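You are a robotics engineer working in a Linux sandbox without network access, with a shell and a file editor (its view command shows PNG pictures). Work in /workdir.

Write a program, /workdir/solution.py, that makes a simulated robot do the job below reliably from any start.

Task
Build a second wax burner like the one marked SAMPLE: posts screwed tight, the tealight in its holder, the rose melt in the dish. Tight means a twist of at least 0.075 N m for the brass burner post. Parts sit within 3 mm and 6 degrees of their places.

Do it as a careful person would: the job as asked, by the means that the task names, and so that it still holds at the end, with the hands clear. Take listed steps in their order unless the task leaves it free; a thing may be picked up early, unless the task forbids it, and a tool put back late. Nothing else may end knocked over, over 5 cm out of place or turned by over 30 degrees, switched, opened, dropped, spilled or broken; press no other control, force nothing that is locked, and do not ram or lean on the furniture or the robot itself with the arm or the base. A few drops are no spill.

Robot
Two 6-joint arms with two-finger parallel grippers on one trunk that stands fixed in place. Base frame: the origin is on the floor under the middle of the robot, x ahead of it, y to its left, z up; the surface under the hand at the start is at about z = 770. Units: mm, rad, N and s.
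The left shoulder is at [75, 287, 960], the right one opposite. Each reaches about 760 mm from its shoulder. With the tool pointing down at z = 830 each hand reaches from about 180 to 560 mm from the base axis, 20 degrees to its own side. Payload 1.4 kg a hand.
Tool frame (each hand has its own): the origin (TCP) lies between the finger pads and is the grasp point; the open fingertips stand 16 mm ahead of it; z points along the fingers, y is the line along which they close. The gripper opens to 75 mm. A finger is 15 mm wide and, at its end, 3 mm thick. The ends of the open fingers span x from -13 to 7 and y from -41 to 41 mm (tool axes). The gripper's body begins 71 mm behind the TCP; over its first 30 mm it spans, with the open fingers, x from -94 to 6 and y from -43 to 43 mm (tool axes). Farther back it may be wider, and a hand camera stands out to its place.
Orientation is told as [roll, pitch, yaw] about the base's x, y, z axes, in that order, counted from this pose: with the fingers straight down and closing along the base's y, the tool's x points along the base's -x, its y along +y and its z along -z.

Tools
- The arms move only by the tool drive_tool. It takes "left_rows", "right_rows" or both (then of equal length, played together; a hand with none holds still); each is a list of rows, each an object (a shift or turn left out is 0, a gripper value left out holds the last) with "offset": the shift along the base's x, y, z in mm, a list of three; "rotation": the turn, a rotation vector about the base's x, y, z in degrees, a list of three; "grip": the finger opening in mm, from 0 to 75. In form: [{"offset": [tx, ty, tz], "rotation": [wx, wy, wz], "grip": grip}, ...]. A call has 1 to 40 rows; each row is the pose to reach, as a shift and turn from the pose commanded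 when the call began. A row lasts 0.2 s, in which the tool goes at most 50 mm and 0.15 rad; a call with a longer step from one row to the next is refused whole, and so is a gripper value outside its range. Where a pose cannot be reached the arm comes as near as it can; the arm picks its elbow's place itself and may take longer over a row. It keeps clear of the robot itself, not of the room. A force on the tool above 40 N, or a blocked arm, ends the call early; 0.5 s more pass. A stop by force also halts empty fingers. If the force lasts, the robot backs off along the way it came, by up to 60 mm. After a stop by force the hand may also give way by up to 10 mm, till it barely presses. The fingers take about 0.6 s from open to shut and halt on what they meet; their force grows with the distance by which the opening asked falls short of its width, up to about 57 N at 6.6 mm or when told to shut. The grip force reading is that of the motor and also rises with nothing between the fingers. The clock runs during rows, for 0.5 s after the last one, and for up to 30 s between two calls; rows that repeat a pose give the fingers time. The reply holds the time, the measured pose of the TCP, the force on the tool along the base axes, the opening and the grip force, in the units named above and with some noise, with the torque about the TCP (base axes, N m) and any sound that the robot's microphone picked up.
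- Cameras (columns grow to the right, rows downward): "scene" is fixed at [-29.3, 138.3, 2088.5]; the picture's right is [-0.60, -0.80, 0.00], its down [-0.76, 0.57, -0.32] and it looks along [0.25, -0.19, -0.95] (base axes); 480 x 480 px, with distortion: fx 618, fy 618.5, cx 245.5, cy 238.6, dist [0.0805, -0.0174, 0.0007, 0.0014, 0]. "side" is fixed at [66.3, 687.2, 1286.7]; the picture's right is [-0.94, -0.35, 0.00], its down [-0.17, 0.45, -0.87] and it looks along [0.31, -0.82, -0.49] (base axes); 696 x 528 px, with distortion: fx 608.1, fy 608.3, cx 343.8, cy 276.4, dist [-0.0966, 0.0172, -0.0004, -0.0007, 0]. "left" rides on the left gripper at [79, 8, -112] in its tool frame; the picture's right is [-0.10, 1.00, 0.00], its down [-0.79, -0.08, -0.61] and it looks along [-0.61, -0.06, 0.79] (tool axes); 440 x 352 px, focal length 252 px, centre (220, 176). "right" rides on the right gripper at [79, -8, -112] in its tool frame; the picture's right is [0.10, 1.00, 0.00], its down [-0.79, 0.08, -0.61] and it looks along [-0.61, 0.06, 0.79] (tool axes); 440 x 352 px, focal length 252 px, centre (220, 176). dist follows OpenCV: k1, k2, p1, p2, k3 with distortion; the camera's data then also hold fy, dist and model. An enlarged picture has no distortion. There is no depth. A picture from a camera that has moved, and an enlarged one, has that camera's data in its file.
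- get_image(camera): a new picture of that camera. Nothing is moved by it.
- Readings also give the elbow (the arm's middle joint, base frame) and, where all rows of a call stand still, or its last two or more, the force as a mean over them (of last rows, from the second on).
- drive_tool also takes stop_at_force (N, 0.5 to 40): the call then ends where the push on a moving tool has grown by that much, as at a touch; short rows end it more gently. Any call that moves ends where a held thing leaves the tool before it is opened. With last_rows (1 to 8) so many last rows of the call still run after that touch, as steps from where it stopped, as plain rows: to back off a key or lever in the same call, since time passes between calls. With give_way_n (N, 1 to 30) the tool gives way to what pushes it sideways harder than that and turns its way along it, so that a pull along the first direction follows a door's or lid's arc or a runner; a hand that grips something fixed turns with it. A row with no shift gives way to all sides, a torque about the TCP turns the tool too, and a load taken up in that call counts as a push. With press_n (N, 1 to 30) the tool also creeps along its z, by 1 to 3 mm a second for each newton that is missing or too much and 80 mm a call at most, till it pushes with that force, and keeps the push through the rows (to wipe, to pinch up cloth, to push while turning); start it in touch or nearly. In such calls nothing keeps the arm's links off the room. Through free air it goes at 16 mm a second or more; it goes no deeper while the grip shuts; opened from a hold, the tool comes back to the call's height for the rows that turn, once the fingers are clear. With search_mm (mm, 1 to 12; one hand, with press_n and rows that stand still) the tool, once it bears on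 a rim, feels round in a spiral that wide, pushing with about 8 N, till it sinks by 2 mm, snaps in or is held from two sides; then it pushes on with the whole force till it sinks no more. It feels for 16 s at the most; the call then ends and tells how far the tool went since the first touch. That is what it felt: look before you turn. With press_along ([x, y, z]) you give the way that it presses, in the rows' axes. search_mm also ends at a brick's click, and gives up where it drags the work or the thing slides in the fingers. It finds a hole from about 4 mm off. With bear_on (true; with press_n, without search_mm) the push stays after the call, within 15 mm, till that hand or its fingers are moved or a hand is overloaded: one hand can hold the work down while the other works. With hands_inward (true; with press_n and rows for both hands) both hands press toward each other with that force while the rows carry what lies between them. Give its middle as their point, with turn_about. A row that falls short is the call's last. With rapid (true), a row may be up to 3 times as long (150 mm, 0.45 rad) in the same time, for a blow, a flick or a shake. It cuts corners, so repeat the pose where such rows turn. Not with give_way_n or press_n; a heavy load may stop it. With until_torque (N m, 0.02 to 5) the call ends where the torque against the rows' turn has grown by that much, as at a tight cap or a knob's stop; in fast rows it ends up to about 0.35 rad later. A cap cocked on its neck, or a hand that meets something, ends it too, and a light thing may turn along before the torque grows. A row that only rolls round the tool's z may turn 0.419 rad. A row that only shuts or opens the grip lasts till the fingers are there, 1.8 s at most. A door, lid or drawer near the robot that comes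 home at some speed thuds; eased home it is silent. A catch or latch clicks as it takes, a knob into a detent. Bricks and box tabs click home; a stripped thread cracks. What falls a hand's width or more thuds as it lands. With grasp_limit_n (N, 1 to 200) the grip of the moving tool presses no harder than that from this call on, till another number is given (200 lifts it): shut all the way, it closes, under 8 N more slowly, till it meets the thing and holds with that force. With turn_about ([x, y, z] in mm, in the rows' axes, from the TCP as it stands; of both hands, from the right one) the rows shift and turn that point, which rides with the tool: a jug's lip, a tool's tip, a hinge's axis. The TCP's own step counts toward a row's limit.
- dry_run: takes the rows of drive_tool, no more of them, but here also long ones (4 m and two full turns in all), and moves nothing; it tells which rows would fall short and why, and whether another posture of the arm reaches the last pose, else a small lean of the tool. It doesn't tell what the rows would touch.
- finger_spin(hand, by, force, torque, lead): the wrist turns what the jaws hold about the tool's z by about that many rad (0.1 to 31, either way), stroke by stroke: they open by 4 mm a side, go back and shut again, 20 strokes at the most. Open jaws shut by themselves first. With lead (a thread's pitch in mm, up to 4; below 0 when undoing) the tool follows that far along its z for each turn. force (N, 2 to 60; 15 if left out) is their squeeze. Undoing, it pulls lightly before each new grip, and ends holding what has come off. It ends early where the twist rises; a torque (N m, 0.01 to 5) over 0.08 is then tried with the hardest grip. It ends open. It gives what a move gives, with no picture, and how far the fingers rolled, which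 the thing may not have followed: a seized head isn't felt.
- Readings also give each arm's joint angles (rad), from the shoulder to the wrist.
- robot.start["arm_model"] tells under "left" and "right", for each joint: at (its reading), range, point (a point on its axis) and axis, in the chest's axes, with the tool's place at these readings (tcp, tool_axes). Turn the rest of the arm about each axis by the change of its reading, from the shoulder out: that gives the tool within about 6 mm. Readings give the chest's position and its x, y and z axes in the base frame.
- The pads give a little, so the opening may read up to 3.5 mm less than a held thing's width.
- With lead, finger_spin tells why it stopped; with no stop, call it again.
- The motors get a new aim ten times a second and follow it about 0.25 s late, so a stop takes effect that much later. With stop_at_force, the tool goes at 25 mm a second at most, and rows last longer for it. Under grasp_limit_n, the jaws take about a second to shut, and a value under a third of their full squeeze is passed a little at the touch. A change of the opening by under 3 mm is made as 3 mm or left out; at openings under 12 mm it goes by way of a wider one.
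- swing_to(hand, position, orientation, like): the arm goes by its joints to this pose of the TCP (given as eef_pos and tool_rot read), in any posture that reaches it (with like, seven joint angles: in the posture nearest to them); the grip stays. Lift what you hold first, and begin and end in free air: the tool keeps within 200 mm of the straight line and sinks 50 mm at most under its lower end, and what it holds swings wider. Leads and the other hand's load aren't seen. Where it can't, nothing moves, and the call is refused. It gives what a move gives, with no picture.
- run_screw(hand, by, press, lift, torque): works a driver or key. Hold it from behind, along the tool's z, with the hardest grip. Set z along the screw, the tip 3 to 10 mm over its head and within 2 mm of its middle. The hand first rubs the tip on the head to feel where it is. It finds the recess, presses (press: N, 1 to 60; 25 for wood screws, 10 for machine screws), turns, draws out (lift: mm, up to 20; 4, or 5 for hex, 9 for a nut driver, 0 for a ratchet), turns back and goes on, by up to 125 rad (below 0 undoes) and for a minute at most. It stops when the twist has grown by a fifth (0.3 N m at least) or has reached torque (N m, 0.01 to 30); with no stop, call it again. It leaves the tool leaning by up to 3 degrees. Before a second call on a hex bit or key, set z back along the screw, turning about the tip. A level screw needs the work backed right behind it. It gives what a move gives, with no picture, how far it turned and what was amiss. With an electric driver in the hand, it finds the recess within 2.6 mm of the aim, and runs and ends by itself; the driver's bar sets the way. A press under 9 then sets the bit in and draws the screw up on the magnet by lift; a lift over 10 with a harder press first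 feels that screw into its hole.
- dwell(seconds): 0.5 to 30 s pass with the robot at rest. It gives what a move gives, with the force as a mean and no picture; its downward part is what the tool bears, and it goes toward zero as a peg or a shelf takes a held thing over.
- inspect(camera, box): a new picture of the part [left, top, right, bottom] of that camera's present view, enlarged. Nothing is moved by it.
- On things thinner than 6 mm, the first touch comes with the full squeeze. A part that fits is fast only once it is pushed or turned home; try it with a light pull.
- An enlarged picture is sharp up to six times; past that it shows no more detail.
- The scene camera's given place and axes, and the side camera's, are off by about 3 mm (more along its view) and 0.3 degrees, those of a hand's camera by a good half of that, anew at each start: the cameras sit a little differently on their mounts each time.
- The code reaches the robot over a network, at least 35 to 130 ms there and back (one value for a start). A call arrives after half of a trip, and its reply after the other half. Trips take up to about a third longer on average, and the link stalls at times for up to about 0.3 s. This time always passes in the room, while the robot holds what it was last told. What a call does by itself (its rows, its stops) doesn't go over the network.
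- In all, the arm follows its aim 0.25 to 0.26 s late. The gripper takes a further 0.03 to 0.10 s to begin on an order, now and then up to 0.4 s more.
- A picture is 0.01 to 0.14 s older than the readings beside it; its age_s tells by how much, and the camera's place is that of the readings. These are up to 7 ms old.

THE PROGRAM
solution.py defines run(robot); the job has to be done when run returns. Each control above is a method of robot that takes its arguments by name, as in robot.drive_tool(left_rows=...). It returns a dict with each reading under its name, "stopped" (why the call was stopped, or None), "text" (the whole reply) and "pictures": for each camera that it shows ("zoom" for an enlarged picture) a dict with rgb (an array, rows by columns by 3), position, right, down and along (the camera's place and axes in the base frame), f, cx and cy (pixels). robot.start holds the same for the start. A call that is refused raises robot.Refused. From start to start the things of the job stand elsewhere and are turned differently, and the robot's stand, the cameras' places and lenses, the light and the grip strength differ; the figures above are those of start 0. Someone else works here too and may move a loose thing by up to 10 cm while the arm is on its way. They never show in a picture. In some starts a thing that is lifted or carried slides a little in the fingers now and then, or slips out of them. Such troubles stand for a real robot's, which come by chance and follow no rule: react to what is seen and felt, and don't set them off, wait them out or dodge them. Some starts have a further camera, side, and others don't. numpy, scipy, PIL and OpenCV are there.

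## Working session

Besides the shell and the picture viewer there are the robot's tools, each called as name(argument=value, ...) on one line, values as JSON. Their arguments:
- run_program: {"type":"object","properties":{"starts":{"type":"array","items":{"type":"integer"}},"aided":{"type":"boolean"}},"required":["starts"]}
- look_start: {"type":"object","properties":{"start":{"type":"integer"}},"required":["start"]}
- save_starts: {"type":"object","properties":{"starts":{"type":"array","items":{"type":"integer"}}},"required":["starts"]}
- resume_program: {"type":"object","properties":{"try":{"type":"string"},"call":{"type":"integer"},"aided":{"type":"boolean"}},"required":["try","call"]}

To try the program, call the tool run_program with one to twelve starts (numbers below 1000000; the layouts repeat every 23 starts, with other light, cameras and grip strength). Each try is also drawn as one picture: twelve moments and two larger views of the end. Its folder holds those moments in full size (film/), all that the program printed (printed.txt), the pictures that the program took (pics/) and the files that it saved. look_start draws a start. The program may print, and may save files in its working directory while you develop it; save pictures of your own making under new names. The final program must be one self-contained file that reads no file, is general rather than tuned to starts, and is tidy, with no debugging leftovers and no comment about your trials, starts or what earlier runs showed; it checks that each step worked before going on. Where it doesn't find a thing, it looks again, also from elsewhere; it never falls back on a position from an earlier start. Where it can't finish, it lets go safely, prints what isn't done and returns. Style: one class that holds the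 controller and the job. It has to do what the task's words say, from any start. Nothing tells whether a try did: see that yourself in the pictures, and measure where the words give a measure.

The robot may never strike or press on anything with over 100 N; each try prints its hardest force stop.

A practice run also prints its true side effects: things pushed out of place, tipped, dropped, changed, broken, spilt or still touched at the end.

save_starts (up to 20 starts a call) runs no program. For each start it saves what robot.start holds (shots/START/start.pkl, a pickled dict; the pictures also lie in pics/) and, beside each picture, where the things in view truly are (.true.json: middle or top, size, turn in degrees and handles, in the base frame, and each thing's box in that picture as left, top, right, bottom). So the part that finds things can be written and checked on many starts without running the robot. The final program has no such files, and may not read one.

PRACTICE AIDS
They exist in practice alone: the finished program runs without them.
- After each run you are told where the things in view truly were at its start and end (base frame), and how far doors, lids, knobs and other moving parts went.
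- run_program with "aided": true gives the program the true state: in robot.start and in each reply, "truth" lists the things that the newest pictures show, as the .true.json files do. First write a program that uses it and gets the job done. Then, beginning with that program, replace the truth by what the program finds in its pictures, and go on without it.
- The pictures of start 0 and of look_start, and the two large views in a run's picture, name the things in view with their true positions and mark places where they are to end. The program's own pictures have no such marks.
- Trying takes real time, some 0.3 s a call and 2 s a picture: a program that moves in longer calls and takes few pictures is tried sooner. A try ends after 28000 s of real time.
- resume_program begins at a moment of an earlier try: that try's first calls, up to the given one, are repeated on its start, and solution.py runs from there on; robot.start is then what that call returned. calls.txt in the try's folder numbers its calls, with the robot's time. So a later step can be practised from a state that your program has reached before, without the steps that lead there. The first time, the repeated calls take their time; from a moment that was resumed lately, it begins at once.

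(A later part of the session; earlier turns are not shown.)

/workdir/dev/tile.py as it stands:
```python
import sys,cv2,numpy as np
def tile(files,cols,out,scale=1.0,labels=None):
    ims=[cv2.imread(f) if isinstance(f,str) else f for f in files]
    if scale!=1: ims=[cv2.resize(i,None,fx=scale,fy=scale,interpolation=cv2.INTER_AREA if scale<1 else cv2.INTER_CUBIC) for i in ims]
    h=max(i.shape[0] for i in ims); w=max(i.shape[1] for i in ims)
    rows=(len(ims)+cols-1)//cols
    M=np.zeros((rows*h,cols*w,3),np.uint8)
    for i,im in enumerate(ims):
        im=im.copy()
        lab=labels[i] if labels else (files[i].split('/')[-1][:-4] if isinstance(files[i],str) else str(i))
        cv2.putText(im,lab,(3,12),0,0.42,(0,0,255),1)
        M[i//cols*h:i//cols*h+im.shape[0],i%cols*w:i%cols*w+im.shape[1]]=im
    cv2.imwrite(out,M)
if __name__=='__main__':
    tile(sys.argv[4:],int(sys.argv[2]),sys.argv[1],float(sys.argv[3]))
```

```bash
cd /workdir; cat src/f_job.py
```

```text
    # ------------------------------------------------------------ handling

    def stance_on(self, frame, turn, hold):
        return self.stances_at(frame, [turn], hold[None])[0, 0]

    def sight(self, arm, part):
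        """Measures a part that is about to be taken, after the thing that it stands in."""
        guide = part.carrier or part
        view = self.keep_sight(arm, guide)
        if guide.kind == 'block':
            seen = fit(view, SHAPES[part.kind], part.pose, (1.5, 1.5, 0.5, 0.5, 0.5, 0.01), self.covers(view, part), 3)
            if seen.match > 0.5:
                part.pose, part.local = seen.pose, inverse(guide.pose) @ seen.pose
        return view

    def reach(self, part, planner, opening):
        """Brings open fingers round a part by a plan, which is made anew if the part has been moved; gives the plan."""
        def grasp():
            return self.stance_on(self.levelled(part.pose, part.pose[2, 3]), plan.turn, plan.hold)

        for _ in range(4):
            plan = planner()
            if plan is None:
                raise Trouble(f'no hand can bring the {part.name} to its place')
            planned = grasp()
            self.travel(plan.arm, shifted(planned, plan.way), opening)
            for share in (0.4, 0):
                self.sight(plan.arm, part)
                if np.linalg.norm(grasp() - planned) > 8:
                    self.go(plan.arm, [shifted(planned, plan.way)], step=12)
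                    break
                self.settle(plan.arm, shifted(grasp(), share * plan.way), 0.8 + share)
            else:
                return plan
        raise Trouble(f'the {part.name} does not stay in its place')

    def clasp(self, arm, kind):
        handling = HANDLING[kind]
        self.set_grip(arm, 0, handling.force)
        if not -4.5 < arm.opening - handling.width < 3.5:
            self.set_grip(arm, handling.opening)
            raise Trouble(f'the fingers did not close on the {kind}')

    def pick(self, part, seat):
        plan = self.reach(part, lambda: self.plan_transfer(part, seat), HANDLING[part.kind].opening)
        arm = plan.arm
        self.clasp(arm, part.kind)
        arm.load, arm.hold = part, plan.hold @ upright(0, 0, 0, -plan.turn if part.kind == 'ring' else 0)
        arm.hold[:3:2, 3] = carry(inverse(self.tool(arm)), part.pose[:3, 3])[::2]
        part.pose = part.carrier = None
        start = self.stance(arm)
        for rise in np.linspace(0, LIFT.get(part.kind, 12) + 2, 4)[1:]:
            self.go(arm, [shifted(start, (0, 0, rise))], step=4)
        self.measure_hold(arm, 1.3)

    def measure_hold(self, arm, doubt=0.3):
        """Looks how a part lies in the fingers, where it may have slid or swung; doubt: how well that is known."""
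        part, model = arm.load, SHAPES[arm.load.kind]
        view = self.close_up(arm, part, self.tool(arm) @ arm.hold, 12)
        covers = self.covers(view, part)
        spread = {'ring': (2, 2, 2, 2, 2, 2), 'rose': (doubt, 0.7, 1.3, 0.3, 1, 0.01),
                  'post': (1, 0.7, 2, 0.5, 2.5, 0.01)}.get(part.kind, (doubt, 0.7, 1.3, 0.5, 2.5, 0.01))
        seen = fit(view, model, view.tool @ arm.hold, spread, covers, 3)
        if seen.match < 0.65:
            shifts = box(np.arange(-8, 8.1), [0], np.arange(-8, 14.1)) @ view.tool[:3, :3].T
            for swing in np.radians((0, -7, 7, -15, 15)):
                guess = slide(view, model, view.tool @ pose(turn=(0, swing, 0)) @ arm.hold, shifts, covers)
                seen = max(seen, fit(view, model, guess, spread, covers, 3), key=lambda one: one.match)
        if seen.match < 0.4:
            raise Trouble(f'the {part.name} does not show in the fingers')
        arm.hold = inverse(view.tool) @ seen.pose

    def put(self, arm, seat):
        """Lowers the part in a hand into a seat, lets go, and lifts the hand clear."""
        part, handling = arm.load, HANDLING[arm.load.kind]
        turns = TURNS[::12] if part.kind == 'ring' and seat.carrier else TURNS
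        merits = self.descents(arm, self.stances_at(self.place_of(seat), turns, arm.hold[None]), part, seat)[0]
        if not np.isfinite(merits.max()):
            raise Trouble(f'the {part.name} cannot be put down as it is held')
        turn, stages = turns[np.argmax(merits)], self.stages(part.kind, seat)

        def above(height):
            return shifted(self.stance_on(self.place_of(seat), turn, arm.hold), (0, 0, height))

        self.travel(arm, above(stages[0]))
        for height in stages:
            planned = above(height)
            self.settle(arm, planned, 1.2)
            if seat.carrier:
                self.keep_sight(arm, self.guide_of(seat))
            self.measure_hold(arm)
            if np.linalg.norm((above(height) - planned)[:3]) > 14:
                raise Trouble(f'the place for the {part.name} has shifted')
            self.settle(arm, above(height), 0.8)
        if not (self.thread_on if part.kind == 'post' and seat.carrier is self.base else self.lower)(arm, seat, above):
            self.go(arm, [above(stages[0])], step=5)
            raise Trouble(f'the {part.name} does not go into its place')
        drop = self.drop_height(part.kind, arm.hold, seat)
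        self.go(arm, [above(drop - 1)], step=1, in_touch=True)
        self.set_grip(arm, handling.width + RELEASE)
        arm.load = None
        part.carrier, part.local = seat.carrier, seat.local
        self.note(part, self.place_of(seat))
        self.settle(arm, above(drop + 4), 1.2, 2, 3)
        self.go(arm, [above(stages[0])], step=8)

    def lower(self, arm, seat, above):
        """Takes a part down the last bit, circling a little into a close fit; tells whether it gets there."""
        handling, drop = HANDLING[arm.load.kind], self.drop_height(arm.load.kind, arm.hold, seat)
        if handling.sway and seat.carrier:
            self.settle(arm, above(handling.sway[0] + 2), 0.8, 4, 3)
            self.go(arm, [shifted(above(0), shift) for shift in sway(*handling.sway)], in_touch=True)
        else:
            for height in (7, 2):
                self.settle(arm, above(drop + height), 0.7, 4, 2)
        return self.stance(arm)[2] - above(drop)[2] < 4.5

    def find_stud(self, arm, seat, reach):
        """Measures the base by the stud under a held post; gives the view, the stud's top, and whether it showed."""
        view = self.snap(arm, self.place_of(seat)[:3, 3] + [0, 0, 6], 32)
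        model, covers = SHAPES['stud'], self.covers(view, self.base)
        base = fit(view, self.looks_of(self.base), self.base.pose, (2, 2, 0.3, 0.1, 0.1, 0.01), covers, 4).pose
        stud, shifts = base @ upright(*seat.local[:2, 3], 0), grid(reach, reach, 0.4)
        guess = pose(shifts[np.argmax(edge_scores(view, model, stud, shifts, 0.25, covers))]) @ stud
        seen = fit(view, model, guess, (0.7, 0.7, 0.01, 0.01, 0.01, 0.01), covers, 1.2)
        if seen.match > 0.65:
            stud, ways = seen.pose, (seat.local[:2, 3], carry(inverse(base), seen.pose[:3, 3]))
            base = base @ pose(turn=(0, 0, np.diff([np.arctan2(way[1], way[0]) for way in ways])[0]))
        self.note(self.base, base)
        return view, carry(stud, (0, 0, STUD_TOP)), seen.match > 0.65

    def thread_on(self, arm, seat, above):
        """Lowers a post onto a stud, circling a little as it presses; tells whether it has sunk onto it.

        A post that has sunk looks nearer to the camera than the stud; any other miss corrects the next try.
        """
        if not self.find_stud(arm, seat, 5)[2]:
            return False
        self.settle(arm, above(13), 1.0)
        shifts, correction = [(0, 0, 13), (0, 0, 13), *sway(*HANDLING['post'].sway)], np.zeros(3)
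        for _ in range(6):
            self.go(arm, [shifted(above(0), correction + shift) for shift in shifts], in_touch=True)
            view, top, _ = self.find_stud(arm, seat, 0)
            foot = fit(view, SHAPES['post'], view.tool @ arm.hold, (1, 1, 3, 1, 2, 0.01), reach=3).pose[:3, 3]
            ray = (foot - view.camera[:3, 3]) / (foot[2] - view.camera[2, 3])
            miss = foot - top - ray * (foot - top)[2]
            sunk = miss[:2] @ ray[:2] / (ray[:2] @ ray[:2])
            aside = np.linalg.norm((miss - sunk * ray)[:2])
            if 3.6 < sunk < 8 and aside < 1.2 and foot[2] < top[2] - 2.5:
                return True
            if aside > 0.8 or not 0.5 < sunk < 3.6:
                correction -= 0.7 * miss * min(1, 4 / np.linalg.norm(miss))
        return False

    @staticmethod
    def guide_of(seat):
        """The large part by which a seat is measured."""
        return seat.carrier if seat.carrier.kind in ('base', 'ring') else seat.carrier.carrier

    def bring(self, part, seat):
        """Takes a part to a seat, by way of a spot on the counter if no single hold will do; gives the arm that put it."""
        arm = next((arm for arm in self.arms if arm.load is part), None)
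        if arm is None:
            if self.plan_transfer(part, seat) is None:
                self.set_aside(part, [part.pose, self.place_of(seat)], seat)
            self.pick(part, seat)
            arm = next(arm for arm in self.arms if arm.load is part)
        self.put(arm, seat)
        return arm

    def set_aside(self, part, near, onward=None):
        for seat in self.free_seats(part, near):
            if (onward is None or self.plan_transfer(part, onward, seat.local)) and self.plan_transfer(part, seat):
                self.bring(part, seat)
                return
        raise Trouble(f'there is no free spot for the {part.name}')

    def measure_seat(self, arm, part):
        """Looks how a part sits on its carrier; gives its pose in the frame of its seat, or None if it is not there."""
        view = self.keep_sight(arm, self.guide_of(part))
        model, starts = SHAPES[part.kind], [part.pose]
        spread = {'ring': (1.5, 1.5, 1.5, 2, 2, 2), 'post': (0.3, 0.3, 3, 1, 1, 0.01),
                  'rose': (2, 2, 0.3, 1, 1, 0.01)}.get(part.kind, (1.5, 1.5, 0.6, 2, 2, 0.01))
        if part.kind != 'post':
            view = self.close_up(arm, part, part.pose, 10)
            starts += [part.pose @ pose((0, 0, model.radius / 12), 0.08 * unit(way)) for way in range(0, 360, 60)]
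        seen = max((fit(view, model, start, spread, self.covers(view, part), 3) for start in starts),
                   key=lambda one: one.match - lean_of(inverse(part.pose) @ one.pose) / 100)
        return inverse(part.pose) @ seen.pose if seen.match > 0.45 else None

    # ------------------------------------------------------------ the steps of the job

    def draw_base_forward(self):
        """Pulls the base by a stud to a spot clear of the shelf, after taking things out of its way."""
        for _ in range(8):
            self.work = self.choose_work_spot()
            blockers = [part for part in self.blockers(self.work[:3, 3]) if part.kind not in FOOTPRINTS]
            if blockers:
                self.set_aside(blockers[0], [blockers[0].pose])
            elif gap(self.work, self.base.pose) > 12:
                self.drag()
            else:
                return

    def drag(self):
        origin = self.base.pose
        plan = self.reach(self.base, lambda: self.plan_drag((self.work - self.base.pose)[:3, 3] * [1, 1, 0]), HANDLING['stud'].opening)
        arm, shift = plan.arm, (self.work - self.base.pose)[:3, 3] * [1, 1, 0]
        if gap(origin, self.base.pose) < 8:
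            self.clasp(arm, 'stud')
            start, origin = self.stance(arm), self.base.pose
            try:
                for share in np.linspace(0, 1, int(np.linalg.norm(shift) / 40) + 2)[1:]:
                    self.go(arm, [shifted(start, share * shift)], step=5)
                self.settle(arm, shifted(start, shift), 4, 2, 5)
            finally:
                self.note(self.base, pose((self.stance(arm) - start)[:3] * [1, 1, 0]) @ origin)
                self.set_grip(arm, HANDLING['stud'].opening)
        self.go(arm, [shifted(self.stance(arm), (0, 0, 30))], step=8)
        self.keep_sight(arm, self.base)

    def install(self, part):
        """Puts a part in its place and checks that it sits there."""
        carrier, height = SEATS[part.kind]
        carrier = self.parts[carrier]
        middle = -carrier.local[:2, 3] @ carrier.local[:2, :2] / 2 if part.kind == 'rose' else (0, 0)
        arm = self.bring(part, Record(carrier=carrier, local=upright(*middle, height)))
        if part.kind == 'rose':
            arm, stance = self.viewpoint(carrier, arm, 0)
            self.travel(arm, stance, 75)
        off = self.measure_seat(arm, part)
        if off is None:
            self.lost.append(part)
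            raise Trouble(f'the {part.name} does not show in its place')
        part.local = part.local @ off
        self.note(part, part.carrier.pose @ part.local)
        if np.hypot(*off[:2, 3]) > 2.4 or abs(off[2, 3]) > 2 or lean_of(off) > 3.5:
            raise Trouble(f'the {part.name} does not sit right')
        part.local = self.levelled(part.local, height)

    def mount_post(self, stud):
        """Stands a post on a stud, unless one is there, and screws it tight."""
        seat = Record(carrier=self.base, local=upright(*stud, SEATS['post'][1] + THREAD))
        posts = [part for part in self.parts.values() if part.kind == 'post' and not part.done]
        post = next((post for post in posts if post.carrier is self.base), None)
        if post is None:
            held = [arm.load for arm in self.arms if arm.load]
            plans = [(self.plan_transfer(post, seat), post) for post in posts if not held]
            post = held[0] if held else max(plans, key=lambda pair: pair[0].merit if pair[0] else -np.inf)[1]
            self.bring(post, seat)
        self.screw(post, stud)
        post.done = True

    def measure_thread(self, arm, post, stud):
        """How far a post still stands above the base."""
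        off = self.measure_seat(arm, post)
        if off is None:
            self.lost.append(post)
            raise Trouble(f'{post.name} does not stand on its stud')
        left = post.local[2, 3] + off[2, 3] - SEATS['post'][1]
        post.local = upright(*stud, SEATS['post'][1] + np.clip(left, 0, THREAD + 2))
        self.note(self.base, self.base.pose)
        return left

    def screw(self, post, stud):
        """Turns a post down until the base turns along with it, which takes well over the twist asked for."""
        opening = HANDLING['post'].opening
        plan = self.reach(post, lambda: self.plan_strokes(post), opening)
        arm, heading = plan.arm, yaw_of(post.pose) + plan.turn

        def arc(start, end):
            turns = np.linspace(-start, -end, int(abs(end - start) / 10) + 2)
            return self.stances_at(upright(*post.pose[:3, 3], heading), turns, plan.hold[None])[0]

        def stroke(watched):
            """One clockwise stroke; tells whether the twist rose to that of a tight post, or the base went along."""
            marks, before = np.linspace(0, plan.stroke, int(plan.stroke / 50) + 2 if watched else 2), yaw_of(self.base.pose)
            for start, end in zip(marks, marks[1:]):
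                stopped = self.move(arm, arc(start, end)[1:], turn=8, in_touch=True, until_torque=TIGHT)
                if stopped:
                    return True
                if watched:
                    guesses = [post.pose @ upright(0, 0, 0, -turn) @ inverse(post.local) for turn in range(0, 41, 8)]
                    self.keep_sight(arm, self.base, guesses, (4, 4, 3, 1.5, 1.5, 2))
                    if wrap(before - yaw_of(self.base.pose)) > 14:
                        return True
            return False

        for _ in range(int(360 * (THREAD / PITCH + 3) / plan.stroke)):
            left = self.measure_thread(arm, post, stud)
            self.settle(arm, arc(0, 0)[0], 0.9)
            self.clasp(arm, 'post')
            try:
                tight = stroke(left < 0.5)
            finally:
                self.set_grip(arm, opening)
            if tight:
                self.go(arm, [shifted(self.stance(arm), (0, 0, 30))], step=8)
                if self.measure_thread(arm, post, stud) > 1.3:
                    raise Trouble(f'{post.name} is tight before it is down')
                post.local = upright(*stud, SEATS['post'][1])
                return
            self.go(arm, arc(plan.stroke, 0), turn=8)
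        raise Trouble(f'{post.name} does not get tight')

    def persist(self, step, *arguments):
        """Does a step; after trouble it takes stock and tries again in another way."""
        self.setbacks = []
        for remaining in range(5, -1, -1):
            try:
                self.take_stock()
                return step(*arguments)
            except (Trouble, self.robot.Refused):
                if not remaining:
                    raise
                self.setbacks.append((self.busy, self.stance(self.busy)))

    def take_stock(self):
        """Notes what has left the fingers, and looks for all that is lost."""
        for arm in self.arms:
            arm.opening = self.readings[arm.name + '_opening']
            if arm.load and arm.opening < HANDLING[arm.load.kind].width - 6:
                self.lost.append(arm.load)
                arm.load = None
        while self.lost:
            part = self.lost[0]
            around = None if part.pose is None else part.pose[:2, 3]
            part.carrier = None
            self.search([part], around)
            self.lost.pop(0)

    def build(self):
        self.get_bearings()
        self.persist(self.draw_base_forward)
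        self.calibrate(8, (4, 4, 4, 1, 1, 2))
        self.persist(self.install, self.parts['holder'])
        for stud in STUDS:
            self.persist(self.mount_post, stud)
        for name in ('tealight', 'ring', 'dish', 'rose'):
            self.persist(self.install, self.parts[name])
        for arm in self.arms:
            self.park(arm)


def run(robot):
    BurnerBuilder(robot).build()
```

```bash
cd /workdir/dev; cat job.py; cat mk mkx; cat data.py; cat brief; cat sub.py; ls
```

```text
NAMES={'base':'slate burner base','ring':'wooden burner ring','dish':'melting dish','holder':'tealight holder','tealight':'tealight','rose':'wax rose melt','post':'brass burner post','block':'post block','sample':'sample wax burner'}
def brief(a):
    if isinstance(a,Record): return getattr(a,'name',None) or ('seat:'+(a.carrier.name if a.carrier else str(a.local[:2,3])) if hasattr(a,'local') else '')
    return a if isinstance(a,str) else ''
def instrument(j,spy):
    SPY.append(spy)
    def true_of(kind,P):
        T=[t for t in spy.truth or [] if t['name']==NAMES[kind]]
        if not T: return None
        t=min(T,key=lambda t:np.linalg.norm(P[:2,3]-t['centre'][:2])); m=carry(P,(0,0,SHAPES[kind].height/2))
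        return (m-t['centre']).round(1)
    def wrap_(name,after=None,quiet=False):
        f=getattr(j,name)
        def g(*a,**k):
            if not quiet: say(spy.calls,'%.0fs'%j.readings['clock'],name,*[brief(x) for x in a])
            try: r=f(*a,**k)
            except (Trouble,j.robot.Refused) as e:
                if not getattr(e,'said',0): say(spy.calls,'!!!',name,repr(e)[:260]); e.said=1
                raise
            if after: after(r,*a)
            return r
        setattr(j,name,g)
    def tag(t,guess=None):
        spy.shots[-1]['tag']=t; spy.shots[-1]['guess']=guess
    def rec(r,view,part,guesses,*a):
        tag(part.kind,guesses[0]); spy.shots[-1]['seen']=r
        say('  .',spy.calls,view.arm.name[0],part.name,'Mz',j.readings[view.arm.name+'_wrist_torque'][2],r and '%.2f %.2f %.2f'%(r.score,r.match,r.shown),r and true_of(part.kind,r.pose),r and '%.1f'%yaw_of(r.pose))
    def held(r,arm,*a):
        tag('held '+arm.load.kind,arm.hold); H=arm.hold; P=j.tool(arm)@H
        say('  h',spy.calls,arm.load.name,H[:3,3].round(1),'ax',H[:3,2].round(3),'m%.2f'%max(f.match for f in FITS[spy.calls]),'lean %.1f'%lean_of(P),true_of(arm.load.kind,P),'open',j.readings[arm.name+'_opening'])
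    def seat(r,arm,part): spy.shots[-1]['seat']=(part.name,part.pose@r if r is not None else part.pose); part.kind!='post' and tag(''); (part.kind!='post' or r is None) and say('  s',spy.calls,part.name,None if r is None else (r[:3,3].round(1),'%.1f'%lean_of(r)),true_of(part.kind,part.pose@r) if r is not None else '')
    def reached(r,part,*a): say('  plan',r.arm.name,j.stance(r.arm).round(0),r.way.round(0),'%.0f'%r.merit,getattr(r,'stroke',''))
    def settled(r,arm,goal,*a): say('  ~',spy.calls,'z%.0f'%goal[2],r.round(1),j.readings[arm.name+'_force'])
    def errs(r,*a): say('  cal',r,*[(x.errors/np.r_[[np.radians(1)]*6,1,1,1,[np.radians(1)]*2]).round(1) for x in j.arms])
    for n in ('get_bearings','draw_base_forward','install','mount_post','screw','pick','put','set_aside','search'): wrap_(n)
    for n in ('persist','go','travel','take_stock'): wrap_(n,None,True)
    wrap_('calibrate',errs); wrap_('recognise',rec,True); wrap_('measure_hold',held,True); wrap_('measure_seat',seat,True); wrap_('reach',reached,True); wrap_('settle',settled,True)
    def stud(r,arm,st,reach):
        v,top,ok=r; f=fit_(v,SHAPES['post'],v.tool@arm.hold,(1,1,3,1,2,.01),reach=3); foot=f.pose[:3,3]; ray=(foot-v.camera[:3,3])/(foot[2]-v.camera[2,3]); miss=foot-top-ray*(foot-top)[2]; sunk=miss[:2]@ray[:2]/(ray[:2]@ray[:2])
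        spy.shots[-1]['things']=[('post',f.pose),('stud',pose(top-[0,0,STUD_TOP]))]; T=[t for t in spy.truth or [] if t['name']==NAMES['post']]
        say('  stud',spy.calls,'%.2f'%FIT[0].match,*([] if reach else ['sunk %.1f aside %.1f r %.1f'%(sunk,np.linalg.norm((miss-sunk*ray)[:2]),(foot-top)[2]),T and min(T,key=lambda t:np.linalg.norm(top[:2]-t['centre'][:2]))['centre'][2]-842]))
    wrap_('find_stud',stud,True)
    wrap_('move',lambda r,arm,*a:r and say('  STOP',spy.calls,r[:110],j.readings[arm.name+'_wrist_torque'],j.readings[arm.name+'_force']),True)
    wrap_('lower',lambda r,arm,st,above:say('  lower',spy.calls,r,(j.stance(arm)-above(0))[:3].round(1),'drop %.1f'%j.drop_height(arm.load.kind,arm.hold,st),j.readings[arm.name+'_force']),True)
    wrap_('measure_thread',lambda r,*a:say('  left %.1f'%r),True)
    wrap_('clasp',lambda r,arm,kind:say('  clasp',spy.calls,kind,arm.opening),True)
FIT=[None]; fit_=fit
FITS={}; SPY=[]
def fit(*a,**k): FIT[0]=fit_(*a,**k); FITS.setdefault(SPY[0].calls,[]).append(FIT[0]); return FIT[0]
def run(robot):
    spy=Spy(robot); j=spy.job=BurnerBuilder(spy); instrument(j,spy)
    try: j.build(); say('END',j.readings['clock'])
    except Exception: say(traceback.format_exc())
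    spy.save()
def resumed(robot,run_,call):
    spy=Spy(robot); L=pickle.load(open(f'/workdir/runs/{run_}/shots.pkl','rb')); e=[e for e in L if e['call']<=call][-1]
    if 'left' not in robot.start['pictures']: robot.start['pictures']={n:robot.get_image(camera=n)['pictures'][n] for n in SIDES}
    j=spy.job=BurnerBuilder(spy); j.parts={n:Record(**vars(p)) for n,p in e['parts'].items()}
    for p in j.parts.values(): p.carrier=p.carrier and j.parts[p.carrier]
    j.base=j.parts['base']; j.work=j.base.pose
    for a in j.arms:
        old=[x['arm'] for x in L if x['call']<=call and x['arm'].name==a.name][-1]
        for k in('errors','hold','woods','mount','eye'): setattr(a,k,getattr(old,k))
        a.load=old.load and j.parts[old.load]; a.opening=j.readings[a.name+'_opening']
    j.lay_out(); instrument(j,spy); return j,spy
#!/bin/bash
# mk [hook]: builds solution.py from src, with an optional development hook appended
cd /workdir; cat src/[a-z]_*.py > dev/main.py
if [ -n "$1" ]; then cat dev/main.py dev/hook.py $([ "$1" != hook ] && echo dev/$1.py) > solution.py; else cp dev/main.py solution.py; fi
python3 -m py_compile solution.py && wc -l solution.py
#!/bin/bash
cd /workdir/dev; cat job.py $1_body.py > x.py; ./mk x
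import pickle,glob,sys,os,numpy as np,cv2
sys.path.append('/workdir/dev')
from tile import tile
np.set_printoptions(precision=2,suppress=True,linewidth=170)
def shots(run): return pickle.load(open(f'/workdir/runs/{run}/shots.pkl','rb'))
def bgr(e): return e['pic']['rgb'][:,:,::-1].copy()
def show(ims,cols=4,scale=1.,labels=None): tile(ims,cols,'/workdir/dev/t.png',scale,labels)
import main as M
from main import *
def start_of(run): return int(run.split('start')[1])
def view_of(e,errors=None,wood=None):
    arm=Record(**vars(e['arm']))
    if errors is not None:
        arm.errors=errors
    j=BurnerBuilder.__new__(BurnerBuilder)
    read=j.camera_of(e['pic'])@inverse(arm.mount); tool=j.true_pose(arm,read)
    v=make_view(e['pic'],tool@arm.eye,tool,arm.opening); v.tool=tool; v.read=read; v.arm=arm; v.rgb=e['pic']['rgb']
    v.wood=wood if wood is not None else arm.wood if getattr(arm,'wood',None) is not None else wood_tone(v)
    return v
NAMES={'base':'slate burner base','ring':'wooden burner ring','dish':'melting dish','holder':'tealight holder','tealight':'tealight','rose':'wax rose melt','post':'brass burner post','block':'post block','sample':'sample wax burner'}
def truths(L):
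    out={}
    for e in L:
        for t in e['truth'] or []:
            for k,n in NAMES.items():
                if t['name']==n: out.setdefault(k,{})[tuple(t['centre'])]=upright(*t['centre'][:2],t['foot_top_z'][0],t['yaw']+(90 if k in('base','ring','sample') else 0))
    return {k:list(v.values()) for k,v in out.items()}
def draw(v,things,z=2,mask=True):
    im=cv2.resize(v.rgb[:,:,::-1],None,fx=z,fy=z,interpolation=cv2.INTER_CUBIC); eye=v.camera[:3,3]
    for m,f in things:
        P=carry(f,outline(m,carry(inverse(f),eye))[0]); P=P[~hidden(P,eye,things)]
        for u in (project(v,P)+.5)*z-.5: cv2.circle(im,(int(round(u[0])),int(round(u[1]))),1 if z>1 else 0,(0,255,0),-1)
    if mask: cv2.drawContours(im,cv2.findContours(cv2.resize(v.free.astype(np.uint8),None,fx=z,fy=z),cv2.RETR_LIST,cv2.CHAIN_APPROX_NONE)[0],-1,(255,255,0),1)
    return im
RUNS=sorted(os.path.basename(p) for p in glob.glob('/workdir/runs/014_*'))
def replay(e):
    """a builder and a view as they were at a shot"""
    j=BurnerBuilder.__new__(BurnerBuilder); j.parts={n:Record(**vars(p)) for n,p in e['parts'].items()}
    for p in j.parts.values(): p.carrier=p.carrier and j.parts[p.carrier]
    j.base=j.parts['base']; a=e['arm']; v=view_of(e,wood=np.median(a.woods,0) if a.woods else None); v.arm.load=v.arm.load and j.parts[v.arm.load]
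    return j,v
def shot(L,c): return [e for e in L if e['call']==c][0]
def builder(run,call):
    """the whole builder as it was at a call"""
    import mock
    L=shots(run); e=[e for e in L if e['call']<=call][-1]; j=BurnerBuilder(mock.Robot(start_of(run)))
    j.parts={n:Record(**vars(p)) for n,p in e['parts'].items()}
    for p in j.parts.values(): p.carrier=p.carrier and j.parts[p.carrier]
    j.base=j.parts['base']; j.work=j.base.pose
    for a in j.arms:
        old=[x['arm'] for x in L if x['call']<=call and x['arm'].name==a.name][-1]
        for k in('errors','hold','woods','mount','eye','opening'): setattr(a,k,getattr(old,k))
        a.load=old.load and j.parts[old.load] if e['arm'].name==a.name else None
    j.lay_out(); return j
#!/bin/bash
# brief log of runs
for r in "$@"; do echo "== $r"; /workdir/dev/lg /workdir/runs/$r | sed 's/array//g' | grep -v -E '^ *([.~] |clasp|h |cal )|get_bearings|calibrate|^ File|^ *[~^]+ *$|^ try:|^ (self|return|raise)' | awk '/^ left/{printf "%s ",$2; l=1; next} {if(l)print ""; l=0; print}' | cut -c1-170; done
def sub(p,*pairs):
    p='/workdir/src/'+p; s=open(p).read()
    for a,b in pairs:
        assert s.count(a)==1,(p,a,s.count(a)); s=s.replace(a,b)
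    open(p,'w').write(s)
def swap(p,a,b,new):
    """replaces from the start of a to the start of b"""
    p='/workdir/src/'+p; s=open(p).read(); assert s.count(a)==1,(a,s.count(a)); i=s.index(a); j=s.index(b,i) if b else len(s)
    open(p,'w').write(s[:i]+new+s[j:])
__pycache__
brief
cal.pkl
cal.py
cal14.pkl
cal2.pkl
calx.pkl
collect.py
core.py
data.py
dims.py
err15.pkl
fit1.py
fit2.py
g15.pkl
gather.py
gfit.py
hist.py
hook.py
hyst.py
ins_body.py
job.py
kin.py
lay.py
lay2.py
lg
m_left.png
m_scene.png
m_side.png
main.py
meas.py
mk
mkx
mock.py
mont.py
mover.py
o1.txt
o2.txt
ov.py
peek.py
pk.py
pk2.py
plantest.py
plot.py
reach.py
reach2.py
rect.py
rest_body.py
seen.pkl
seen2.pkl
stiff.py
sub.py
survey.py
t.png
t.py
t1.py
t2.png
t2.py
t3.py
t4.py
t5.py
t6.py
t7.py
t8.py
t9.py
tile.py
tones.py
trace.py
x.py
```

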